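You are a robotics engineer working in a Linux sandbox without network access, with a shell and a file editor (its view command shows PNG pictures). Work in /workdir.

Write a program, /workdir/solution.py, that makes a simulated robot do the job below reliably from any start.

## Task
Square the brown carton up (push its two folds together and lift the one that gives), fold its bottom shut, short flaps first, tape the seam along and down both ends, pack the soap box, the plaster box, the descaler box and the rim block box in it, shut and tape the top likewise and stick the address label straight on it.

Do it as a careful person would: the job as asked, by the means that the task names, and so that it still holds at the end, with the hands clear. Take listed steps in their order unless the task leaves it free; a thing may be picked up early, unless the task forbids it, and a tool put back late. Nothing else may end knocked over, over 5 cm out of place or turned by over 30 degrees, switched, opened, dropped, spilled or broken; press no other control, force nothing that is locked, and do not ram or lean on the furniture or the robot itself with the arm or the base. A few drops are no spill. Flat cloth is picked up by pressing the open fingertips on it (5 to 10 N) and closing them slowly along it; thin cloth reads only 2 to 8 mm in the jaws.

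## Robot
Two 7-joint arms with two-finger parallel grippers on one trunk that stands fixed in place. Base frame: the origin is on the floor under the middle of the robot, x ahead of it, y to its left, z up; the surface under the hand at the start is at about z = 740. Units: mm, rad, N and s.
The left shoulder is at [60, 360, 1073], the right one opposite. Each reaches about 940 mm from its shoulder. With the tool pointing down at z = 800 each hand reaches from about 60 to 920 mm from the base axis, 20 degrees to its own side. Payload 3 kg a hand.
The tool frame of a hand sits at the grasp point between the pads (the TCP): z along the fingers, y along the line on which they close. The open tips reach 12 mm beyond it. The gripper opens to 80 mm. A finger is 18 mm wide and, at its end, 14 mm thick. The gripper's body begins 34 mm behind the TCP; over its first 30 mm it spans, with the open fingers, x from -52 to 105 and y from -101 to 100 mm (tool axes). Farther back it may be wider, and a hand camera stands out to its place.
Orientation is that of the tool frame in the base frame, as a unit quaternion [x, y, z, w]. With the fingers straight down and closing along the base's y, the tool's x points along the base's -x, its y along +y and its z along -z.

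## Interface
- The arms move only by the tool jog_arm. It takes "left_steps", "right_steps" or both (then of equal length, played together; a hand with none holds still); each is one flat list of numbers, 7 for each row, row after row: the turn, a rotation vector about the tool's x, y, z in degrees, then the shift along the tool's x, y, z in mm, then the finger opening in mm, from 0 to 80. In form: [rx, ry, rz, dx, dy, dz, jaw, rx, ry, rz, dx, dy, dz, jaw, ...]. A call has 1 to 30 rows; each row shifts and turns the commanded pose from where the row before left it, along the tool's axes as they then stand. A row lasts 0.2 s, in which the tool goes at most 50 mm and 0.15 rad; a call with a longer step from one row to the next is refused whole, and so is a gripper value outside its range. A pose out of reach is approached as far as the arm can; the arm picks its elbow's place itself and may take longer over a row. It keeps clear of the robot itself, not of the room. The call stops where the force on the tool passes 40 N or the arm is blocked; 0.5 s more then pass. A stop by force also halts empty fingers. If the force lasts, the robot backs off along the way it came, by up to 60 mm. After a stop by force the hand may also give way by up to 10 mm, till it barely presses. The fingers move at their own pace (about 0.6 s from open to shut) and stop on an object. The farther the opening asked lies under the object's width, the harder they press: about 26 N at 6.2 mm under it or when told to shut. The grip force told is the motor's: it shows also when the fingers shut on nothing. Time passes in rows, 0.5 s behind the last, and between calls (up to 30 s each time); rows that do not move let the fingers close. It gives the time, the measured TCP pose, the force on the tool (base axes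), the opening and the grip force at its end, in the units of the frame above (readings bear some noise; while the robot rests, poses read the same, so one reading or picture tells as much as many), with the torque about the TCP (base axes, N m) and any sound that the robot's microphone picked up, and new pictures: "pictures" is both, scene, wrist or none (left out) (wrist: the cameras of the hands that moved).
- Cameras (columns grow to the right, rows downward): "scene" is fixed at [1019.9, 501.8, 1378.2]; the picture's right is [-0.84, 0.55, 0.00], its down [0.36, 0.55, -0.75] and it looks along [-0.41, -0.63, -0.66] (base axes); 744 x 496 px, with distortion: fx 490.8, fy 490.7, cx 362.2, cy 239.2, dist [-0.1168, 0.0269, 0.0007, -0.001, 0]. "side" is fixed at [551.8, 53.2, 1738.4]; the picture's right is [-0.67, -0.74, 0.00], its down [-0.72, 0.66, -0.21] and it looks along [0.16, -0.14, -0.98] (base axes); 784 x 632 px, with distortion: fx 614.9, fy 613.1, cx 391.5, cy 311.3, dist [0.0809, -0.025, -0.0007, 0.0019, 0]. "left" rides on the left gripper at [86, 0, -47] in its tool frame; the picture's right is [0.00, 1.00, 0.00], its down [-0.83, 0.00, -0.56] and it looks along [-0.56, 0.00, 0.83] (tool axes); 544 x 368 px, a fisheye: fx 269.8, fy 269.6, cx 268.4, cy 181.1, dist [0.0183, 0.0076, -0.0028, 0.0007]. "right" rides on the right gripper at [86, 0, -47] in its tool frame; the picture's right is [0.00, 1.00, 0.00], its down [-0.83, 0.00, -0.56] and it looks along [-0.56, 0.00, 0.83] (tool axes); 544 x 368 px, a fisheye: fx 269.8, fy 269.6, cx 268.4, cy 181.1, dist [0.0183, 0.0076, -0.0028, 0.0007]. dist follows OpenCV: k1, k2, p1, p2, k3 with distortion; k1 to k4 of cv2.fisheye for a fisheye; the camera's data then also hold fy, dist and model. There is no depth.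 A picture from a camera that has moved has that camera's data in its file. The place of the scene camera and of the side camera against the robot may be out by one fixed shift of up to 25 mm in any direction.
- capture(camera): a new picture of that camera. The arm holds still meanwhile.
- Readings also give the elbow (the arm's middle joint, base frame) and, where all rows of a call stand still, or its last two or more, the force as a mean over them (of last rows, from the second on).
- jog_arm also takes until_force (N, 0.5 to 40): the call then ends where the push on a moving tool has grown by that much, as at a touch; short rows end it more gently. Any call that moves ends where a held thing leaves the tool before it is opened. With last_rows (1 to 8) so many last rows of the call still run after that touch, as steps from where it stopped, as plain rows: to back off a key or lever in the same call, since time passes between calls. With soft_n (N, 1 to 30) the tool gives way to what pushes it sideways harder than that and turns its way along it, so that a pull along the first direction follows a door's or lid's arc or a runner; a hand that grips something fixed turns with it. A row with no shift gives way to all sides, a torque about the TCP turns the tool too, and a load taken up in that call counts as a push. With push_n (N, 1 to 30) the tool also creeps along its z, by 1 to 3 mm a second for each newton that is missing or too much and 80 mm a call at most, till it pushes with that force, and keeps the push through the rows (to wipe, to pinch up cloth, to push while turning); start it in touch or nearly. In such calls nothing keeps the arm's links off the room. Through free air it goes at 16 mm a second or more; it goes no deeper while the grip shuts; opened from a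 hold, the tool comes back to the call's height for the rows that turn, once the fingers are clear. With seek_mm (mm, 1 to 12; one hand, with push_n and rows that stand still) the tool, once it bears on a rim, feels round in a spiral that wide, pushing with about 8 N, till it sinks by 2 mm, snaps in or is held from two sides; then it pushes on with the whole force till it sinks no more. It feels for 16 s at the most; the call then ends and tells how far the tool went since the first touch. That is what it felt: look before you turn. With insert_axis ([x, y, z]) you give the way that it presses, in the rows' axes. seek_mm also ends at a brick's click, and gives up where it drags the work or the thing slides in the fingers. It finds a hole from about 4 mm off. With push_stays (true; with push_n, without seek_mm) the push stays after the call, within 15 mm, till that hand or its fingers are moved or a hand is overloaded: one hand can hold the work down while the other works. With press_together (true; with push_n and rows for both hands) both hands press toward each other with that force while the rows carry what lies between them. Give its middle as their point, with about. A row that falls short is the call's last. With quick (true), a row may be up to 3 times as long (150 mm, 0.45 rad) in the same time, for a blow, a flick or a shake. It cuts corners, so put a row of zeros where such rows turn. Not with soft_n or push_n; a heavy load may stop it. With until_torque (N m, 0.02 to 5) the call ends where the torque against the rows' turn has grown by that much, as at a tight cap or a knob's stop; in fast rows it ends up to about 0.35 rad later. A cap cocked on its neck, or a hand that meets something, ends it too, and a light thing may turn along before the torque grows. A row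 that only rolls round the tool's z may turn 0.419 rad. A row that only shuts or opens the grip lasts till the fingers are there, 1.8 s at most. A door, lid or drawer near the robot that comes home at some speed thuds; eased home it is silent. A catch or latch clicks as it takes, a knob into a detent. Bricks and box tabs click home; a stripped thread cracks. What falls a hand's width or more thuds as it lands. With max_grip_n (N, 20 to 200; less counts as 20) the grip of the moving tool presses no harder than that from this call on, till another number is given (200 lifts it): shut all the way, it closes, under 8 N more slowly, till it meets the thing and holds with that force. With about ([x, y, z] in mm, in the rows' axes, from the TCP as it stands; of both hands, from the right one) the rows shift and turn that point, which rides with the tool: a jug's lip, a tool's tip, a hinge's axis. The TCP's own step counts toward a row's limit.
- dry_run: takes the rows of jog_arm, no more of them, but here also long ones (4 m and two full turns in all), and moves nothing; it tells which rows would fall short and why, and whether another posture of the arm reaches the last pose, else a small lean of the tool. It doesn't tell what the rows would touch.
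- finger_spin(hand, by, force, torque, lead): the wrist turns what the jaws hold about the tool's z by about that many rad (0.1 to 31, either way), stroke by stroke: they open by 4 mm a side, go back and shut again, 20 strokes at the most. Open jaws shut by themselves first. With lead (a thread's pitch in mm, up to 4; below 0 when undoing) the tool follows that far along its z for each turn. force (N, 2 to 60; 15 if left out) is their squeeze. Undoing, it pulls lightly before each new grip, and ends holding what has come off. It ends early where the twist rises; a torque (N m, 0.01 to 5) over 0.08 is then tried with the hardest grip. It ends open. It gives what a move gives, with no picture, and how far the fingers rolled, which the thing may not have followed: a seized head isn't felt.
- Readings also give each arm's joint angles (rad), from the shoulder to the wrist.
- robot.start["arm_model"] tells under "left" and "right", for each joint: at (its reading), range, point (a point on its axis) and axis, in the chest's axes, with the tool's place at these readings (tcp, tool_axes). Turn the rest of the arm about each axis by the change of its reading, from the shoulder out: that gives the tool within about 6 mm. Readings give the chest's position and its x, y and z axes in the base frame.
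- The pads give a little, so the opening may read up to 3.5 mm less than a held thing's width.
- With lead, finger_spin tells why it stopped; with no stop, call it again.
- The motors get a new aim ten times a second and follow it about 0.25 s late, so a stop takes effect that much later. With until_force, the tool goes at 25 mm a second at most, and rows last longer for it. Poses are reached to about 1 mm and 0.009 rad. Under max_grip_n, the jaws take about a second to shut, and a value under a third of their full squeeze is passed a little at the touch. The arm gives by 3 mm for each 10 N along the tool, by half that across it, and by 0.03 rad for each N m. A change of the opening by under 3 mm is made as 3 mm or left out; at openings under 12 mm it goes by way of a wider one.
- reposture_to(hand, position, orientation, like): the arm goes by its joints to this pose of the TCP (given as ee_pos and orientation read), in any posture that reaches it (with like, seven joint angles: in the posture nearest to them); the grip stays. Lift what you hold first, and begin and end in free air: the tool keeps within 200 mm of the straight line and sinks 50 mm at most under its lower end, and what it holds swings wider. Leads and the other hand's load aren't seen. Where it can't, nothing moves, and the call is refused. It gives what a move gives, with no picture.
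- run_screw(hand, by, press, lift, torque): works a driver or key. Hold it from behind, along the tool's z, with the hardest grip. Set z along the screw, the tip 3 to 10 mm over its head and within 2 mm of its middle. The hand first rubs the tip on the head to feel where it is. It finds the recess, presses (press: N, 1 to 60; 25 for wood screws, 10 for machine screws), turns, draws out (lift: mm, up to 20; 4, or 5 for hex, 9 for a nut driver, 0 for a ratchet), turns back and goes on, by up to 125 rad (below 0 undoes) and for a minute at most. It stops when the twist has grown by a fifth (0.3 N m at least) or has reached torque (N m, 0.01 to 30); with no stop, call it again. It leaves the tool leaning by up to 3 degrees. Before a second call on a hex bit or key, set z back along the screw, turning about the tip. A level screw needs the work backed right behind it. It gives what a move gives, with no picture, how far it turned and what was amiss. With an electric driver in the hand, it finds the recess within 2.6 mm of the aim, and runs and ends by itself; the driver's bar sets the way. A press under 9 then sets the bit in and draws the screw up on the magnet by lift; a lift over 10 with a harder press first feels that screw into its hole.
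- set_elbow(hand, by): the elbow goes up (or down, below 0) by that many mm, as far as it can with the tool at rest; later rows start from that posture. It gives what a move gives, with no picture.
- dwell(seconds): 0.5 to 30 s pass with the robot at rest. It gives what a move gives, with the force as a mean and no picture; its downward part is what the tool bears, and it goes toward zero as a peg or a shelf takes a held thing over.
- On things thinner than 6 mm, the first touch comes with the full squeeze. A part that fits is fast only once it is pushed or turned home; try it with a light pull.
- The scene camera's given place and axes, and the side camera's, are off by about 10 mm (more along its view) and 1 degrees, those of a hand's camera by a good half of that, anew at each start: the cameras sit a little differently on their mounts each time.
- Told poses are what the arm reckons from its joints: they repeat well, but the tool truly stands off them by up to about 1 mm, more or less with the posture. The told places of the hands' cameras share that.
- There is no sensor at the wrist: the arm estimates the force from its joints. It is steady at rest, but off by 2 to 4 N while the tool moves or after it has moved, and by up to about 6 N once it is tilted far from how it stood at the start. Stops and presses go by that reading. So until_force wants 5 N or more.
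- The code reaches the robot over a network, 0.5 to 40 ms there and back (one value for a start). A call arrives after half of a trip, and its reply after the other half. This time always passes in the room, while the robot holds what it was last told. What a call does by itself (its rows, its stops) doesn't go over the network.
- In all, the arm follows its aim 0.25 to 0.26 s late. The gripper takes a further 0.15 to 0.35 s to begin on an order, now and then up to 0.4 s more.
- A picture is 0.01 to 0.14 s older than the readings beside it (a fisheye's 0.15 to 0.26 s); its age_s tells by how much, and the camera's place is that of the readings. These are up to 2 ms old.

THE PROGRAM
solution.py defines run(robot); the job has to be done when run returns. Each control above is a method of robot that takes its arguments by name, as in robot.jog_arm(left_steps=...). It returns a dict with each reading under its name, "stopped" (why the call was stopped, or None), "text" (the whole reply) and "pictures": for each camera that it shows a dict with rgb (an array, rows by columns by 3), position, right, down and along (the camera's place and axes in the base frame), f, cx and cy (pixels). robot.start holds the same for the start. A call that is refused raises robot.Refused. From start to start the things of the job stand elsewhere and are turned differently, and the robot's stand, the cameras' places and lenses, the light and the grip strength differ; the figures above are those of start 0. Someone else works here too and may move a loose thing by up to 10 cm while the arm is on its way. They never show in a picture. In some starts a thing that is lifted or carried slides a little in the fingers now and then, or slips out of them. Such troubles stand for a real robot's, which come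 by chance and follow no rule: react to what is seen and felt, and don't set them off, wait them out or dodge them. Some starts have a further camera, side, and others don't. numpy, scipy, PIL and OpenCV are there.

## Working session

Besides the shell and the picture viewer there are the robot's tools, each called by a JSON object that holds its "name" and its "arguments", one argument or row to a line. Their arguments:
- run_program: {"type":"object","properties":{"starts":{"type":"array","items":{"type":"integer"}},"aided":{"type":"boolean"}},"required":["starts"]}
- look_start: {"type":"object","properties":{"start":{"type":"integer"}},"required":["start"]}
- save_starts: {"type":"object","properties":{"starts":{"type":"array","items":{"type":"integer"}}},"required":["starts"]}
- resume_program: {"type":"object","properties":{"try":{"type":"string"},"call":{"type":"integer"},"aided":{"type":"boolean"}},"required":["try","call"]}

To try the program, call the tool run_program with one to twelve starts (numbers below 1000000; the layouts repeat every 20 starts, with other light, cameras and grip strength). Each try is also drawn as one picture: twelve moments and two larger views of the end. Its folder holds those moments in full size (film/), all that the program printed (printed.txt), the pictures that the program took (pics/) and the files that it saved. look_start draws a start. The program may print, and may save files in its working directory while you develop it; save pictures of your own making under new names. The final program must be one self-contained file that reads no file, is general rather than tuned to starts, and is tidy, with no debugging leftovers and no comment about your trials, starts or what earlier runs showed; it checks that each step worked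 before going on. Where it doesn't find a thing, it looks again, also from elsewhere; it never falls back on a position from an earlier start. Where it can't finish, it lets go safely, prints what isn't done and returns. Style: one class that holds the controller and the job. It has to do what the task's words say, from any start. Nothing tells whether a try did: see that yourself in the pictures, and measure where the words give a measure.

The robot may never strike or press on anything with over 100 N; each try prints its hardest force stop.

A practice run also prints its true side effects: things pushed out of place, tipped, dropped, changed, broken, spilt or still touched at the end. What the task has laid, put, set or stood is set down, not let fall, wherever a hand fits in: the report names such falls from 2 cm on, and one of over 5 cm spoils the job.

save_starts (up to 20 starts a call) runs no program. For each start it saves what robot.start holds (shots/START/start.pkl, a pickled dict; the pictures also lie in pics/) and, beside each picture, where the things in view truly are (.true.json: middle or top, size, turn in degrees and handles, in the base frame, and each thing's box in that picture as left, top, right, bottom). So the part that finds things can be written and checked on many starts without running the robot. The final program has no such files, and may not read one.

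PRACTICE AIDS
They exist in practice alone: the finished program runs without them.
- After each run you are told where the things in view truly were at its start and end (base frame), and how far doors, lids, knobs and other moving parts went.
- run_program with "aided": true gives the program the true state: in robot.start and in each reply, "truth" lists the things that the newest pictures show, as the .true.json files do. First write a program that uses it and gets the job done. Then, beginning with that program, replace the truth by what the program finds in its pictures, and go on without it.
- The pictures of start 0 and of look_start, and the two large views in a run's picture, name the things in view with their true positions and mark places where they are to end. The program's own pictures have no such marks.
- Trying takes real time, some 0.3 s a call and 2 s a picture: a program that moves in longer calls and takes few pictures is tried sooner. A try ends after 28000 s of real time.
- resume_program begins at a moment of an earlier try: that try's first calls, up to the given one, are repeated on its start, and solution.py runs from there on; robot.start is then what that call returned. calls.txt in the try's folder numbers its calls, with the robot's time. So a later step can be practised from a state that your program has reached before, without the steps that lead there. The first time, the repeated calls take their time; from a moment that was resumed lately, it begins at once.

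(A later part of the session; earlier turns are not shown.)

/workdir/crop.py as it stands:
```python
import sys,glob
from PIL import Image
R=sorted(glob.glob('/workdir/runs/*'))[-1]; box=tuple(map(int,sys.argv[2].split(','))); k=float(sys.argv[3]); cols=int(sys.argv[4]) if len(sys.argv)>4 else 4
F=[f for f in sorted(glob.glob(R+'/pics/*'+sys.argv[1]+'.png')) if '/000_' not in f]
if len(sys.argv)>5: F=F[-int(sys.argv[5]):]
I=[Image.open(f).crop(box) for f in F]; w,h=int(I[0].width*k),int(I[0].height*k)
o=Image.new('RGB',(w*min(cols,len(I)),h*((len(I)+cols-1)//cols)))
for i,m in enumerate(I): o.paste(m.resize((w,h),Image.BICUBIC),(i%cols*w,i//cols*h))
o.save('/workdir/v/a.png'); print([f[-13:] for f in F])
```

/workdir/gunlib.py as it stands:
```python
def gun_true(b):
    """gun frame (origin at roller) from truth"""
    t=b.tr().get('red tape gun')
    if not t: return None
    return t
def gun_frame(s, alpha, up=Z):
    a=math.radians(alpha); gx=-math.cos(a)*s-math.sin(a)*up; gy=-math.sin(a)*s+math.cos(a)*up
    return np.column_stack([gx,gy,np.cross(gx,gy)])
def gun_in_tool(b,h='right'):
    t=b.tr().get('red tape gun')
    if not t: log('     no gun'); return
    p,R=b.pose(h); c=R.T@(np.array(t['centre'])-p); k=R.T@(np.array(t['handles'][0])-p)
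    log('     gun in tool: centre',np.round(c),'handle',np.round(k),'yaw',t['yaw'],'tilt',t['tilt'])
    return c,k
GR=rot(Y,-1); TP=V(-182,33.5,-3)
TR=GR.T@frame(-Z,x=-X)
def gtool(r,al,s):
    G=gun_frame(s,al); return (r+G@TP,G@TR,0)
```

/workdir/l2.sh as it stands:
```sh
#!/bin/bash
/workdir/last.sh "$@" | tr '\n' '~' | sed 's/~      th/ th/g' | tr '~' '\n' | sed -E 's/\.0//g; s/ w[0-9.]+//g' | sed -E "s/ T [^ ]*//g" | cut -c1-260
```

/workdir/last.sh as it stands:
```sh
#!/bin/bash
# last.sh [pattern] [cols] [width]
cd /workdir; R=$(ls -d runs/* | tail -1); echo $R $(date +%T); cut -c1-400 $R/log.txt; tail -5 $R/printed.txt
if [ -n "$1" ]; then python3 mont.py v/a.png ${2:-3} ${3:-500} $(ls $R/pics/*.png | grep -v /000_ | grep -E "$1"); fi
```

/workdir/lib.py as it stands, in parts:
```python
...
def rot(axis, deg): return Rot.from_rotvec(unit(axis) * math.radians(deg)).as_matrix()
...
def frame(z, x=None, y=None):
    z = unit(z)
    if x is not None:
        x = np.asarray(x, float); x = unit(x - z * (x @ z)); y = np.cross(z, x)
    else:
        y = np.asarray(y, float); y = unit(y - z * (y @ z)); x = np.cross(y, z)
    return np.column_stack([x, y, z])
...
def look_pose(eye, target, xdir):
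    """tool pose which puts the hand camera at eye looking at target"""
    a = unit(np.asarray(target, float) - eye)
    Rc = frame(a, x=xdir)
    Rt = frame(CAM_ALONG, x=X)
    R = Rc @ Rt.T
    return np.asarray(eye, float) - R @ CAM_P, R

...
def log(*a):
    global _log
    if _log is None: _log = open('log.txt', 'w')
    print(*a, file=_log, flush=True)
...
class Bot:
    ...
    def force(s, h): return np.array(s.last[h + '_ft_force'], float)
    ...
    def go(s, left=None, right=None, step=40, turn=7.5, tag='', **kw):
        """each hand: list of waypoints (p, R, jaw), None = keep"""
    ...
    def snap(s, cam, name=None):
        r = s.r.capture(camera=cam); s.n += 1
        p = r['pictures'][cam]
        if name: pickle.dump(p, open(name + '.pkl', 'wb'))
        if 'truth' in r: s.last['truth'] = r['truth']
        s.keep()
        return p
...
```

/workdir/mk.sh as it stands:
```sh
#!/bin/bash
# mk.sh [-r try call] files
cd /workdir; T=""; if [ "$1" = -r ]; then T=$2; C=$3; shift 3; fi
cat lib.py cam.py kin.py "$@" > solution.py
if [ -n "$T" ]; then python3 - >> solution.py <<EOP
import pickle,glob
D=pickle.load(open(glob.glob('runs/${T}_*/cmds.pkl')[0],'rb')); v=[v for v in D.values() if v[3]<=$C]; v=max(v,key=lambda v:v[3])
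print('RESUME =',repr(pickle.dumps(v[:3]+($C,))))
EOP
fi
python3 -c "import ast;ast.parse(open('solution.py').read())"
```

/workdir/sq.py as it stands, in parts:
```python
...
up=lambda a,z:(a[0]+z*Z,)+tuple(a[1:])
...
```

```bash
cd /workdir; ./l2.sh; python3 crop.py scene 60,100,420,400 1.5 3
```

```text
runs/043_start8 00:13:45
[93] 203s out | r 459,-79,1090 err 2,2,2/1 F 0.7,0.1,-3.7
     gun in tool: centre [-45.  18.  -5.] handle [49. -0. -2.] yaw -20 tilt 90
[95] 205s low | r 458,-78,1070 err 2,2,1/1 F -0.5,-0.1,-3
     gun in tool: centre [-45.  17.  -5.] handle [49.  1. -2.] yaw -20 tilt 90
[96] 208s touch | r 482,-86,1070 err 1,3,2/1 F -3.8,1.8,-4
     ! heard: rip
     gun in tool: centre [-46.  15.  -5.] handle [48.  4. -2.] yaw -21 tilt 90
x -124.97432121261339
[98] 209s z-18 | r 484,-86,1060 err 2,3,2/1 F -3.2,2.2,-3.1
     ! heard: rip
     gun in tool: centre [-47.  14.  -6.] handle [48.  4. -2.] yaw -21 tilt 90
[99] 210s z-28 | r 484,-85,1051 err 2,4,3/1 F -3.5,1.2,-2.7
     gun in tool: centre [-46.  14.  -5.] handle [48.  4. -2.] yaw -21 tilt 90
[100] 211s z-38 | r 484,-86,1040 err 1,4,2/1 F -2.3,1.5,-2.8
     gun in tool: centre [-47.  14.  -6.] handle [48.  4. -2.] yaw -21 tilt 90
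[101] 213s z-48 | r 484,-86,1030 err 1,4,2/1 F -2.9,0.4,-3.7
     gun in tool: centre [-46.  14.  -5.] handle [48.  4. -2.] yaw -21 tilt 90
[102] 214s z-58 | r 484,-86,1021 err 2,4,3/1 F -2.5,2.1,-3.6
     gun in tool: centre [-46.  13.  -5.] handle [48.  3. -3.] yaw -21 tilt 90
[103] 215s z-68 | r 483,-84,1011 err 1,5,3/1 F -7,3.6,0.7
     gun in tool: centre [-46.  14.  -5.] handle [48.  4. -2.] yaw -21 tilt 90
[104] 216s z-78 | r 483,-84,1001 err 1,6,3/1 F -5.8,2,-0.5
     gun in tool: centre [-47.  14.  -6.] handle [47.  4. -2.] yaw -20 tilt 90
     TR  fB90 kB90 lB90 rB90 lT0 kW92 lW88 rW88 ton=740,-88,876 y163 t90 gun=523,-103,980 y-20 t90
[106] 217s off | r 468,-80,1000 err 1,4,2/1 F 0.9,0.8,-3.7
     gun in tool: centre [-46.  14.  -5.] handle [48.  3. -2.] yaw -21 tilt 90
[107] 220s off | r 436,-68,1018 err 2,5,2/1 F 1.1,1,-4.4
     gun in tool: centre [-47.  14.  -5.] handle [48.  4. -2.] yaw -20 tilt 90
     TR  fB90 kB90 lB90 rB90 lT0 kW92 lW88 rW88 ton=740,-89,876 y163 t90 gun=476,-87,997 y-20 t90
[109] 222s off | r 484,-86,1166 err 2,3,2/1 F 0.4,1,-4.1
     ! heard: snap
     gun in tool: centre [-46.  18.  -5.] handle [47.  0. -3.] yaw -20 tilt 90
     TR  fB90 kB90 lB90 rB90 lT0 kW92 lW88 rW88 ton=739,-89,876 y163 t90 gun=519,-103,1135 y-20 t90
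['132_scene.png', '135_scene.png', '143_scene.png', '146_scene.png', '148_scene.png']
```

View /workdir/v/a.png

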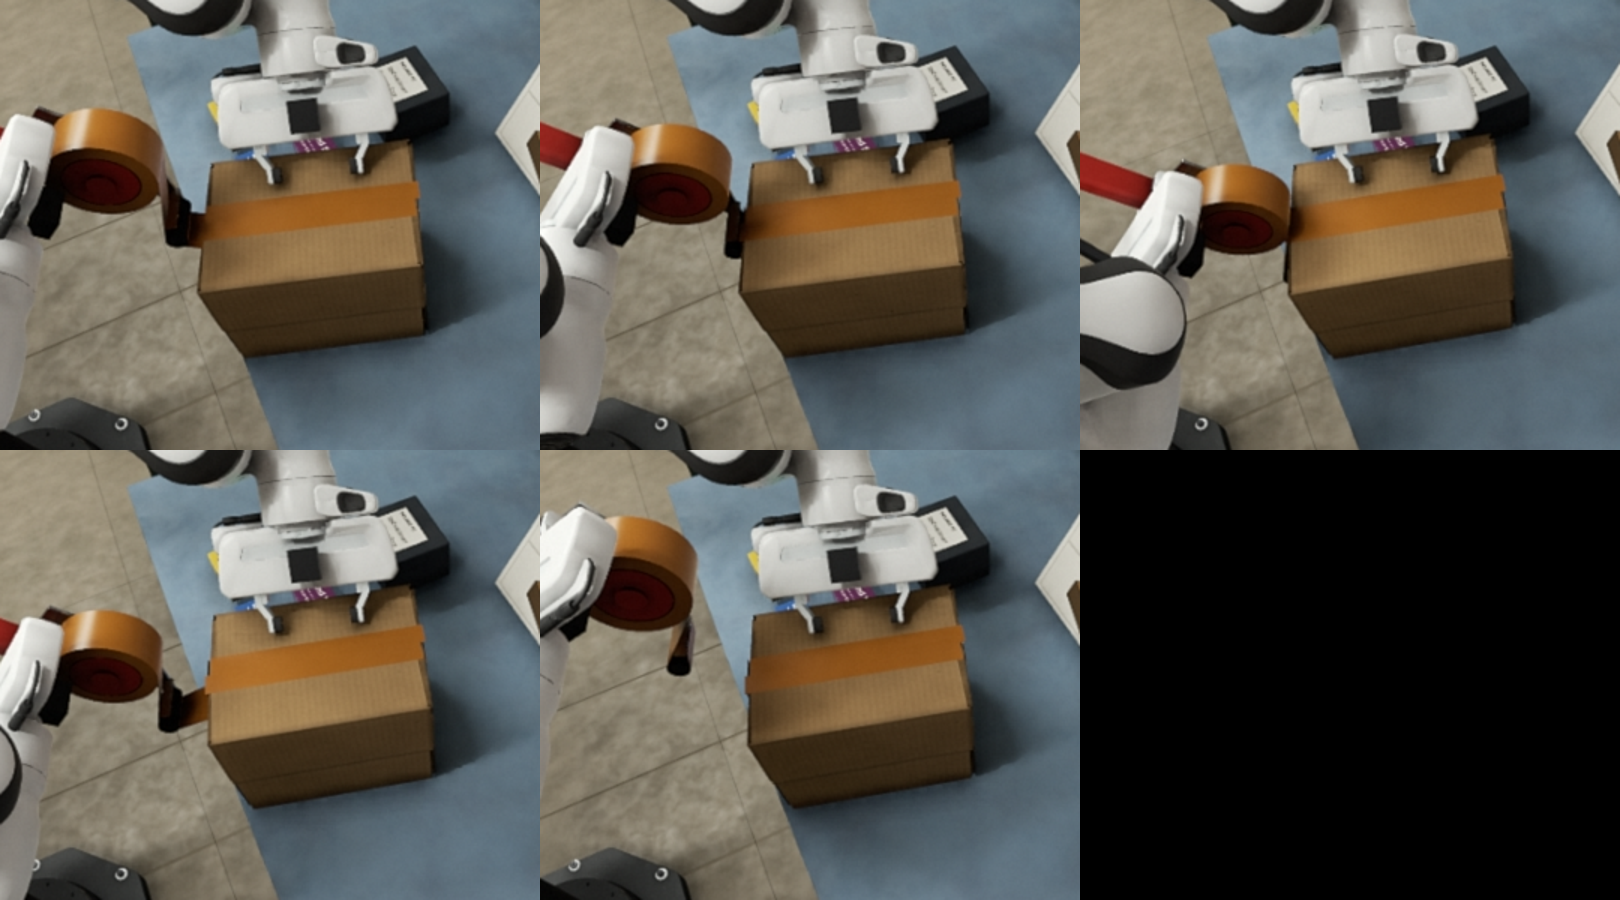

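```bash
cd /workdir; cat > e15.py <<'EOF'
def main(robot):
    b = Bot(robot); rim=186; c=b.mem['c']; a=b.mem['a']; n=np.cross(Z,a)
    T=lambda x,z,al,y=0: gtool(c+a*x+n*y+Z*(rim+3.5+z),al,-a)
    def st(tag,*W,step=4,pic=None,**k):
        b.go(right=[T(*w) for w in W],step=step,turn=3,tag=tag,**k)
        if pic: b.snap(pic)
    for al,x in ((48,-124),(54,-126),(60,-129),(66,-131),(72,-133)): st(f'al{al}',(x,-42,al))
    gun_in_tool(b); b.snap('scene')
    for x,z in ((-145,-42),(-160,-42),(-180,-42),(-200,-42),(-220,-42),(-240,-42),(-260,-42)): st(f'x{x}',(x,z,72),step=8)
    b.snap('scene')
    st('off',(-200,100,80,-200),step=30)
    b.go(left=up(b.cmd['left'],80))
    p,R=look_pose(c-a*260+n*60+Z*(rim+30),c-a*120+Z*(rim-40),-a)
    b.go(left=[(c-a*150+n*100+Z*(rim+120),rot(n,-30)@frame(-Z,x=n-a),80),(p,R,80)],pictures='wrist')
    b.snap('side')
EOF
./mk.sh -r 043 100 sq.py fl.py gunlib.py e15.py
```

```text
(no output)
```

{"name": "resume_program", "arguments": {
  "try": "043_start8",
  "call": 100,
  "aided": true
}}

```text
start 8: the program ran to its end; ended at 235 s after 18 calls; force stops 0; side effects: supplies gun is still touched; picture: runs/044_start8/film.png
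truly, at the start (base frame, mm): brown carton middle [760.0, -165.0, 742.0], turned -90.0 degrees; soap box middle [770.0, 40.0, 755.0], turned -87.0 degrees; brown carton inside top [715.0, -165.0, 828.0], turned -90.0 degrees; plaster box middle [770.0, 165.0, 753.0], turned -94.0 degrees; descaler box middle [675.0, 40.0, 757.0], turned -92.0 degrees; rim block box middle [675.0, 165.0, 756.0], turned -85.0 degrees; address label middle [895.0, 70.0, 815.0], turned -90.0 degrees; brown carton back bottom flap middle [666.0, -335.0, 752.0], turned to 0.0 degrees (shut 90.0, open 0.0); brown carton right bottom flap middle [670.0, -370.0, 745.0], turned to -0.0 degrees (shut 90.0, open 0.0); brown carton back wall middle [760.0, -335.0, 752.0], turned to 178.0 degrees (shut 90.0, open 0.0); brown carton front bottom flap middle [666.0, -165.0, 742.0], turned to 0.0 degrees (shut 90.0, open 0.0); brown carton right wall middle [760.0, -370.0, 745.0], turned to 2.0 degrees (shut 90.0, open 0.0); brown carton left bottom flap middle [670.0, -130.0, 749.0], turned to 0.0 degrees (shut 90.0, open 0.0); brown carton left wall middle [760.0, -130.0, 749.0], turned to 2.0 degrees (shut 90.0, open 0.0); label feeder middle [921.0, 70.0, 777.0], turned -90.0 degrees; brown carton back top flap middle [854.0, -335.0, 752.0], turned to 0.0 degrees (shut 90.0, open 0.0)
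truly, at the end (base frame, mm): brown carton middle [737.0, -89.0, 876.0], turned 162.0 degrees; soap box middle [770.0, 40.0, 755.0], turned -87.0 degrees; brown carton inside top [709.0, -171.0, 921.0], turned 162.0 degrees; plaster box middle [770.0, 165.0, 753.0], turned -94.0 degrees; descaler box middle [675.0, 40.0, 757.0], turned -92.0 degrees; rim block box middle [675.0, 165.0, 756.0], turned -85.0 degrees; address label middle [895.0, 70.0, 815.0], turned -90.0 degrees; red tape gun middle [476.0, -302.0, 1174.0], turned -23.0 degrees; brown carton right wall middle [591.0, -132.0, 876.0], turned to 87.8 degrees (shut 90.0, open 0.0); brown carton right bottom flap middle [631.0, -147.0, 923.0], turned to 90.0 degrees (shut 90.0, open 0.0); brown carton front bottom flap middle [723.0, -130.0, 927.0], turned to 90.3 degrees (shut 90.0, open 0.0); brown carton right top flap middle [592.0, -132.0, 787.0], turned to 1.3 degrees (shut 90.0, open 0.0); brown carton back bottom flap middle [690.0, -211.0, 927.0], turned to 90.2 degrees (shut 90.0, open 0.0); brown carton back wall middle [676.0, -252.0, 876.0], turned to 92.2 degrees (shut 90.0, open 0.0); brown carton front top flap middle [736.0, -89.0, 783.0], turned to 0.9 degrees (shut 90.0, open 0.0); brown carton left bottom flap middle [782.0, -193.0, 923.0], turned to 90.0 degrees (shut 90.0, open 0.0)
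truly, parts that move: brown carton back bottom flap turns from 90 (shut) to 0 (open) degrees: 0 at the start, 0 to 90.3 on the way, 90.2 at the end; brown carton right bottom flap turns from 90 (shut) to 0 (open) degrees: -0 at the start, -0 to 90 on the way, 90 at the end; brown carton back wall turns from 90 (shut) to 0 (open) degrees: 178 at the start, 92.2 to 178 on the way, 92.2 at the end; brown carton front bottom flap turns from 90 (shut) to 0 (open) degrees: 0 at the start, 0 to 90.3 on the way, 90.3 at the end; brown carton right wall turns from 90 (shut) to 0 (open) degrees: 2 at the start, 2 to 87.8 on the way, 87.8 at the end; brown carton left bottom flap turns from 90 (shut) to 0 (open) degrees: 0 at the start, 0 to 90 on the way, 90 at the end; brown carton left wall turns from 90 (shut) to 0 (open) degrees: 2 at the start, 2 to 87.8 on the way, 87.8 at the end; brown carton back top flap turns from 90 (shut) to 0 (open) degrees: 0 at the start, 0 to 0 on the way, 0 at the end
```

```bash
cd /workdir; ./l2.sh 'scene|left|side' 2 744
```

```text
runs/044_start8 00:16:02
[101] 213s al48 | r 498,-91,1048 err 1,4,2/1 F -4,2.6,-1.9
     ! heard: snap
[102] 215s al54 | r 513,-96,1056 err 1,3,2/1 F -4.7,2,-3.8
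[103] 216s al60 | r 527,-101,1064 err 2,3,2/1 F -2.2,-0.1,-4.1
[104] 218s al66 | r 541,-105,1071 err 0,4,3/1 F -5.2,2,0.4
[105] 219s al72 | r 557,-111,1076 err 0,4,5/1 F -5.5,3.5,4.4
     gun in tool: centre [-47.  13.  -5.] handle [48.  5. -2.] yaw -23 tilt 89
[107] 220s x-145 | r 547,-109,1073 err 1,3,2/1 F -0.7,0.8,-2.9
[108] 221s x-160 | r 534,-104,1073 err 2,3,2/1 F 0.4,-0.2,-3.2
[109] 222s x-180 | r 515,-97,1074 err 3,3,3/1 F 0.3,-0.2,-2.4
[110] 224s x-200 | r 496,-91,1074 err 2,3,3/1 F 0.9,0.5,-3.1
[111] 225s x-220 | r 477,-84,1074 err 2,3,3/1 F -0.5,0.1,-3.1
[112] 226s x-240 | r 458,-78,1074 err 2,3,3/1 F 0.3,0.9,-4.8
[113] 227s x-260 | r 440,-72,1074 err 3,2,3/1 F 0.9,0.3,-4
[115] 229s off | r 453,-289,1217 err 0,2,2/1 F 0.5,0.8,-4.2
[116] 230s  | l 731,-126,1019 F -0.6,3.9,-2.6
[117] 235s  | l 569,-68,949 F -0.2,5,-3.3
```

View /workdir/v/a.png

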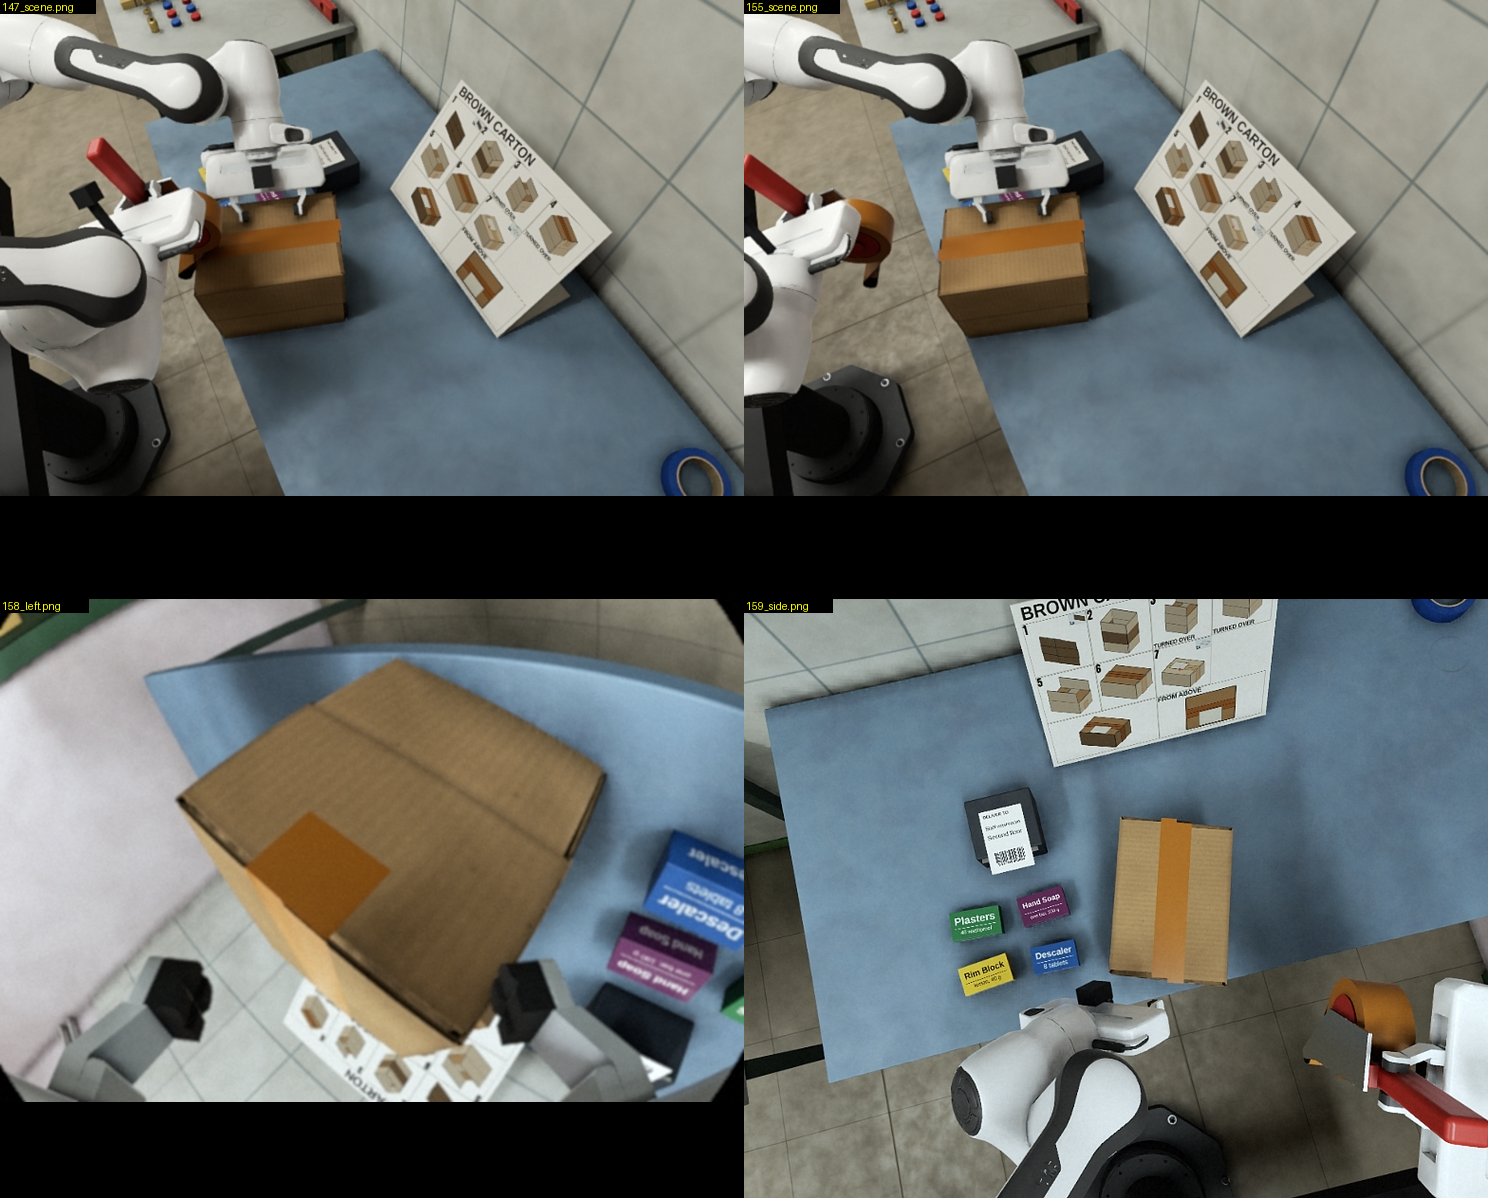

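```bash
cd /workdir
cat > e15.py <<'EOF'
def main(robot):
    b = Bot(robot); rim=186; c=b.mem['c']; a=b.mem['a']; n=np.cross(Z,a)
    T=lambda x,z,al,y=0: gtool(c+a*x+n*y+Z*(rim+3.5+z),al,-a)
    def st(*w,step=4):
        global log
        L=log; log=lambda *a:None
        b.go(right=[T(*w)]*3,step=step,turn=3); log=L
        h=[l for l in b.last['text'].split('\n') if 'heard' in l]; F=b.force('right')
        log(b.n,w,f'{F@a:.1f} {F[2]:.1f}',*h)
    b.go(left=up(b.cmd['left'],-3),step=2,tag='more')
    st(145,-85,100); st(120,-85,100,step=2); gun_in_tool(b)
    for z in range(-78,0,7): st(120,z,100)
    st(124,8,100); st(126,16,96); st(122,22,92); st(114,22,86); st(114,18,80); st(114,16,80)
    for x,z in ((104,18),(94,18),(84,17),(74,17),(64,16),(54,16),(44,15),(34,15),(24,14),(14,14),(4,12),(-6,12)): st(x,z,80)
    b.snap('side'); b.snap('scene')
EOF
./mk.sh -r 039 74 sq.py fl.py gunlib.py e15.py
```

```text
(no output)
```

{"name": "resume_program", "arguments": {
  "try": "039_start8",
  "call": 74,
  "aided": true
}}

```text
start 8: the program ran to its end; ended at 210 s after 35 calls; force stops 0; side effects: supplies back bottom is still touched; supplies front bottom is still touched; supplies gun is still touched; picture: runs/045_start8/film.png
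truly, at the start (base frame, mm): brown carton middle [760.0, -165.0, 742.0], turned -90.0 degrees; soap box middle [770.0, 40.0, 755.0], turned -87.0 degrees; brown carton inside top [715.0, -165.0, 828.0], turned -90.0 degrees; plaster box middle [770.0, 165.0, 753.0], turned -94.0 degrees; descaler box middle [675.0, 40.0, 757.0], turned -92.0 degrees; rim block box middle [675.0, 165.0, 756.0], turned -85.0 degrees; address label middle [895.0, 70.0, 815.0], turned -90.0 degrees; brown carton back bottom flap middle [666.0, -335.0, 752.0], turned to 0.0 degrees (shut 90.0, open 0.0); brown carton right bottom flap middle [670.0, -370.0, 745.0], turned to -0.0 degrees (shut 90.0, open 0.0); brown carton back wall middle [760.0, -335.0, 752.0], turned to 178.0 degrees (shut 90.0, open 0.0); brown carton front bottom flap middle [666.0, -165.0, 742.0], turned to 0.0 degrees (shut 90.0, open 0.0); brown carton right wall middle [760.0, -370.0, 745.0], turned to 2.0 degrees (shut 90.0, open 0.0); brown carton left bottom flap middle [670.0, -130.0, 749.0], turned to 0.0 degrees (shut 90.0, open 0.0); brown carton left wall middle [760.0, -130.0, 749.0], turned to 2.0 degrees (shut 90.0, open 0.0); label feeder middle [921.0, 70.0, 777.0], turned -90.0 degrees; brown carton back top flap middle [854.0, -335.0, 752.0], turned to 0.0 degrees (shut 90.0, open 0.0)
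truly, at the end (base frame, mm): brown carton middle [737.0, -88.0, 876.0], turned 161.0 degrees; soap box middle [770.0, 40.0, 755.0], turned -87.0 degrees; brown carton inside top [708.0, -170.0, 921.0], turned 161.0 degrees; plaster box middle [770.0, 165.0, 753.0], turned -94.0 degrees; descaler box middle [675.0, 40.0, 757.0], turned -92.0 degrees; rim block box middle [675.0, 165.0, 756.0], turned -85.0 degrees; address label middle [895.0, 70.0, 815.0], turned -90.0 degrees; brown carton right bottom flap middle [630.0, -144.0, 923.0], turned to 89.7 degrees (shut 90.0, open 0.0); brown carton back bottom flap middle [687.0, -209.0, 930.0], turned to 86.3 degrees (shut 90.0, open 0.0); red tape gun middle [728.0, -174.0, 1094.0], turned -17.0 degrees; brown carton right wall middle [590.0, -128.0, 876.0], turned to 87.7 degrees (shut 90.0, open 0.0); brown carton front bottom flap middle [722.0, -128.0, 929.0], turned to 87.3 degrees (shut 90.0, open 0.0); brown carton back wall middle [673.0, -249.0, 876.0], turned to 92.2 degrees (shut 90.0, open 0.0); brown carton left bottom flap middle [780.0, -193.0, 923.0], turned to 89.7 degrees (shut 90.0, open 0.0); brown carton right top flap middle [591.0, -129.0, 786.0], turned to 1.3 degrees (shut 90.0, open 0.0); brown carton back top flap middle [672.0, -251.0, 783.0], turned to -0.9 degrees (shut 90.0, open 0.0)
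truly, parts that move: brown carton back bottom flap turns from 90 (shut) to 0 (open) degrees: 0 at the start, 0 to 86.3 on the way, 86.3 at the end; brown carton right bottom flap turns from 90 (shut) to 0 (open) degrees: -0 at the start, -0 to 89.7 on the way, 89.7 at the end; brown carton back wall turns from 90 (shut) to 0 (open) degrees: 178 at the start, 92.2 to 178 on the way, 92.2 at the end; brown carton front bottom flap turns from 90 (shut) to 0 (open) degrees: 0 at the start, 0 to 87.3 on the way, 87.3 at the end; brown carton right wall turns from 90 (shut) to 0 (open) degrees: 2 at the start, 2 to 87.7 on the way, 87.7 at the end; brown carton left bottom flap turns from 90 (shut) to 0 (open) degrees: 0 at the start, 0 to 89.7 on the way, 89.7 at the end; brown carton left wall turns from 90 (shut) to 0 (open) degrees: 2 at the start, 2 to 87.7 on the way, 87.7 at the end; brown carton back top flap turns from 90 (shut) to 0 (open) degrees: 0 at the start, -0.9 to 0 on the way, -0.9 at the end
```

```bash
cd /workdir; ./l2.sh; python3 crop.py scene 200,150,400,350 3 1 1
```

```text
runs/045_start8 00:19:38
[75] 158s more | l 636,-160,949 err -0,-3,13/1 F -3.5,0,19.4
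76 (145, -85, 100) -0.7 -3.6
77 (120, -85, 100) 5.1 -3.5
     gun in tool: centre [-45.  20.  -3.] handle [47. -2. -4.] yaw 145 tilt 92
78 (120, -78, 100) 4.9 -4.5
79 (120, -71, 100) 4.5 -5.2
80 (120, -64, 100) 4 -4.5
81 (120, -57, 100) 4.4 -5.5
82 (120, -50, 100) 5.4 -4.6
83 (120, -43, 100) 4.4 -4.6 heard: rip
84 (120, -36, 100) 4.4 -4.2
85 (120, -29, 100) 3.6 -4.1 heard: rip
86 (120, -22, 100) 4 -4.2
87 (120, -15, 100) 4.1 -5.2
88 (120, -8, 100) 3.4 -4.9
89 (120, -1, 100) 5.5 -5 heard: rip
90 (124, 8, 100) 1 -2.5
91 (126, 16, 96) 2 -3.1
92 (122, 22, 92) 0.3 -4.5
93 (114, 22, 86) 0.8 -1.8
94 (114, 18, 80) 1.7 4.5 heard: rip
95 (114, 16, 80) 1.6 7.5
96 (104, 18, 80) 4 3.4
97 (94, 18, 80) 2.9 6.8 heard: rip
98 (84, 17, 80) 3.3 8.5
99 (74, 17, 80) 2.3 8.2 heard: rip
100 (64, 16, 80) 2 8
101 (54, 16, 80) 1.8 9.4 heard: rip
102 (44, 15, 80) 2 10
103 (34, 15, 80) 2.9 11 heard: rip
104 (24, 14, 80) 3.4 13.2
105 (14, 14, 80) 2.6 13.9 heard: rip
106 (4, 12, 80) 3.1 17.7
107 (-6, 12, 80) 3.2 19.7
['147_scene.png']
```

```bash
cd /workdir && ls && cat lib.py && cat mk.sh && cat l2.sh
```

```text
cam.py
crop.py
e1.py
e10.py
e11.py
e12.py
e13.py
e14.py
e15.py
e2.py
e3.py
e4.py
e5.py
e6.py
e7.py
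e8.py
e9.py
fl.py
gunlib.py
kin.py
l2.sh
last.sh
lib.py
mk.sh
mont.py
off.py
p1.py
pics
plan.py
runs
shots
solution.py
sq.py
start0
t.py
v
import math, pickle, os, time
import numpy as np
import cv2
from scipy.spatial.transform import Rotation as Rot, Slerp

def V(*a): return np.array(a, float)
def unit(v):
    v = np.asarray(v, float); return v / np.linalg.norm(v)
def rot(axis, deg): return Rot.from_rotvec(unit(axis) * math.radians(deg)).as_matrix()
X, Y, Z = np.eye(3)
def frame(z, x=None, y=None):
    z = unit(z)
    if x is not None:
        x = np.asarray(x, float); x = unit(x - z * (x @ z)); y = np.cross(z, x)
    else:
        y = np.asarray(y, float); y = unit(y - z * (y @ z)); x = np.cross(y, z)
    return np.column_stack([x, y, z])
DOWN = frame(-Z, y=Y)
CAM_P = V(86, 0, -47); CAM_ALONG = unit([-0.563, 0, 0.826])
def look_pose(eye, target, xdir):
    """tool pose which puts the hand camera at eye looking at target"""
    a = unit(np.asarray(target, float) - eye)
    Rc = frame(a, x=xdir)
    Rt = frame(CAM_ALONG, x=X)
    R = Rc @ Rt.T
    return np.asarray(eye, float) - R @ CAM_P, R

_log = None; RESUME = None
def log(*a):
    global _log
    if _log is None: _log = open('log.txt', 'w')
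    print(*a, file=_log, flush=True)
class Abort(Exception): pass
def run(robot):
    try: main(robot)
    except Abort: log('ABORT')
class Bot:
    def __init__(s, robot):
        s.r = robot; s.last = robot.start; s.jaw = {}; s.cmd = {}; s.n = 0
        for h in ('left', 'right'):
            s.cmd[h] = s.pose(h); s.jaw[h] = 0 if s.last[h + '_finger_force'] > 10 else min(80, max(0, s.last[h + '_gripper_width']))
        s.mem = {}; s.base = 0
        if RESUME: s.cmd, s.jaw, s.mem, s.base = pickle.loads(RESUME)
        s.hist = {}; s.n = s.base
    def key(s): return (round(s.last['clock'], 1),) + tuple(np.round(np.r_[s.last['left_ee_pos'], s.last['right_ee_pos']]))
    def keep(s):
        s.hist[s.n] = (dict(s.cmd), dict(s.jaw), dict(s.mem), s.n); pickle.dump(s.hist, open('cmds.pkl', 'wb'))
    def pose(s, h):
        return np.array(s.last[h + '_ee_pos'], float), Rot.from_quat(s.last[h + '_orientation']).as_matrix()
    def force(s, h): return np.array(s.last[h + '_ft_force'], float)
    def rows(s, h, path):
        p, R = s.cmd[h]; out = []
        for q, S, j in path:
            out += list(np.degrees(Rot.from_matrix(R.T @ S).as_rotvec())) + list(R.T @ (q - p)) + [j]
            p, R = q, S
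        return [float(v) for v in out]
    def show(s, tag='', hands=('left', 'right')):
        L = s.last; f = lambda v, n=0: ','.join(f'{x:.{n}f}' for x in v)
        t = f"[{s.n}] {L['clock']:.0f}s {tag}" + (' STOP:' + L['stopped'][:60] if L['stopped'] else '')
        for h in hands:
            p, R = s.pose(h); q, S = s.cmd[h]; e = np.linalg.norm(p - q); a = math.degrees(Rot.from_matrix(R.T @ S).magnitude())
            t += f" | {h[0]} {f(p)}" + (f" err {f(p - q)}/{a:.0f}" if e > 2 or a > 1.5 else '') + f" F {f(L[h + '_ft_force'], 1)} w{L[h + '_gripper_width']:.1f}"
            if s.verbose: t += f" T {f(L[h + '_torque'], 2)} q {f(L[h + '_joint angles'], 1)}"
        log(t)
    verbose = False; strict = True
    def play(s, paths, tag='', **kw):
        n = len(next(iter(paths.values())))
        pics = kw.pop('pictures', None)
        for a in range(0, n, 30):
            k = dict(kw)
            if pics and a + 30 >= n: k['pictures'] = pics
            for h in paths: k[h + '_steps'] = s.rows(h, paths[h][a:a + 30])
            s.last = s.r.jog_arm(**k); s.n += 1
            for h in paths:
                q, S, j = paths[h][a:a + 30][-1]; s.cmd[h] = (q, S); s.jaw[h] = j
            if s.last['stopped']:
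                s.show(tag, paths)
                for h in paths: s.cmd[h] = s.pose(h)
                s.keep()
                if s.strict and 'until_force' not in kw: s.snap('scene'); raise Abort()
                return s.last
        s.show(tag, paths)
        bad = False
        extra = [l for l in s.last['text'].split('\n') if not l.startswith(('clock', 'left_', 'right_', 'left joints', 'right joints', 'chest', 'truth', 'stops so far'))]
        if extra: log('     !', ' | '.join(extra)[:500])
        for h in paths:
            if h + ' hand out of reach' in s.last['text'] or np.linalg.norm(s.pose(h)[0] - s.cmd[h][0]) > 8 + np.linalg.norm(s.force(h)) * 0.6: s.cmd[h] = s.pose(h); log('     resync', h); bad = True
        s.keep()
        if bad and s.strict: s.snap('scene'); raise Abort()
        return s.last
    def go(s, left=None, right=None, step=40, turn=7.5, tag='', **kw):
        """each hand: list of waypoints (p, R, jaw), None = keep"""
        W = {h: (w if isinstance(w, list) else [w]) for h, w in (('left', left), ('right', right)) if w is not None}
        m = max(len(w) for w in W.values())
        cur = {h: (*s.cmd[h], s.jaw[h]) for h in W}; paths = {h: [] for h in W}
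        for i in range(m):
            nxt = {}; n = 1
            for h in W:
                w = tuple(W[h][i]) if i < len(W[h]) else ()
                w = w + (None,) * (3 - len(w))
                nxt[h] = tuple(c if v is None else (np.asarray(v, float) if k < 2 else v) for k, (v, c) in enumerate(zip(w, cur[h])))
                n = max(n, math.ceil(np.linalg.norm(nxt[h][0] - cur[h][0]) / step - 1e-6),
                        math.ceil(math.degrees(Rot.from_matrix(cur[h][1].T @ nxt[h][1]).magnitude()) / turn - 1e-6))
            for h in W:
                rv = Rot.from_matrix(cur[h][1].T @ nxt[h][1]).as_rotvec()
                for k in range(1, n + 1):
                    t = k / n
                    paths[h].append((cur[h][0] + t * (nxt[h][0] - cur[h][0]), cur[h][1] @ Rot.from_rotvec(rv * t).as_matrix(), nxt[h][2]))
                cur[h] = nxt[h]
        return s.play(paths, tag, **kw)
    def snap(s, cam, name=None):
        r = s.r.capture(camera=cam); s.n += 1
        p = r['pictures'][cam]
        if name: pickle.dump(p, open(name + '.pkl', 'wb'))
        if 'truth' in r: s.last['truth'] = r['truth']
        s.keep()
        return p
    def tr(s):
        t = s.last.get('truth') or []
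        return {a['name'].replace('brown carton ', '').replace('brown ', ''): a for a in t}
    def angles(s, tag=''):
        T = s.tr()
        k = lambda n: n[0].replace('b', 'k') + {'wall': 'W', 'bottom': 'B', 'top': 'T'}[n.split()[1]]
        log('     TR', tag, ' '.join(sorted((f"{k(n)}{a['now']:.0f}" for n, a in T.items() if 'now' in a), key=lambda x: x[1] + x[0])),
            *[f"{n[-3:]}={','.join('%.0f' % v for v in T[n]['centre'])} y{T[n].get('yaw'):.0f} t{T[n].get('tilt')}" for n in ('carton', 'red tape gun') if n in T])
    def repost(s, h, p, R, like=None, tag=''):
        k = {} if like is None else {'like': [float(v) for v in like]}
        s.last = s.r.reposture_to(hand=h, position=[float(v) for v in p], orientation=[float(v) for v in Rot.from_matrix(R).as_quat()], **k); s.n += 1
        s.cmd[h] = (np.array(p, float), R); s.show('repost ' + tag, (h,))
        if np.linalg.norm(s.pose(h)[0] - p) > 6: s.cmd[h] = s.pose(h)
        s.keep()
#!/bin/bash
# mk.sh [-r try call] files
cd /workdir; T=""; if [ "$1" = -r ]; then T=$2; C=$3; shift 3; fi
cat lib.py cam.py kin.py "$@" > solution.py
if [ -n "$T" ]; then python3 - >> solution.py <<EOP
import pickle,glob
D=pickle.load(open(glob.glob('runs/${T}_*/cmds.pkl')[0],'rb')); v=[v for v in D.values() if v[3]<=$C]; v=max(v,key=lambda v:v[3])
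print('RESUME =',repr(pickle.dumps(v[:3]+($C,))))
EOP
fi
python3 -c "import ast;ast.parse(open('solution.py').read())"
#!/bin/bash
/workdir/last.sh "$@" | tr '\n' '~' | sed 's/~      th/ th/g' | tr '~' '\n' | sed -E 's/\.0//g; s/ w[0-9.]+//g' | sed -E "s/ T [^ ]*//g" | cut -c1-260
```

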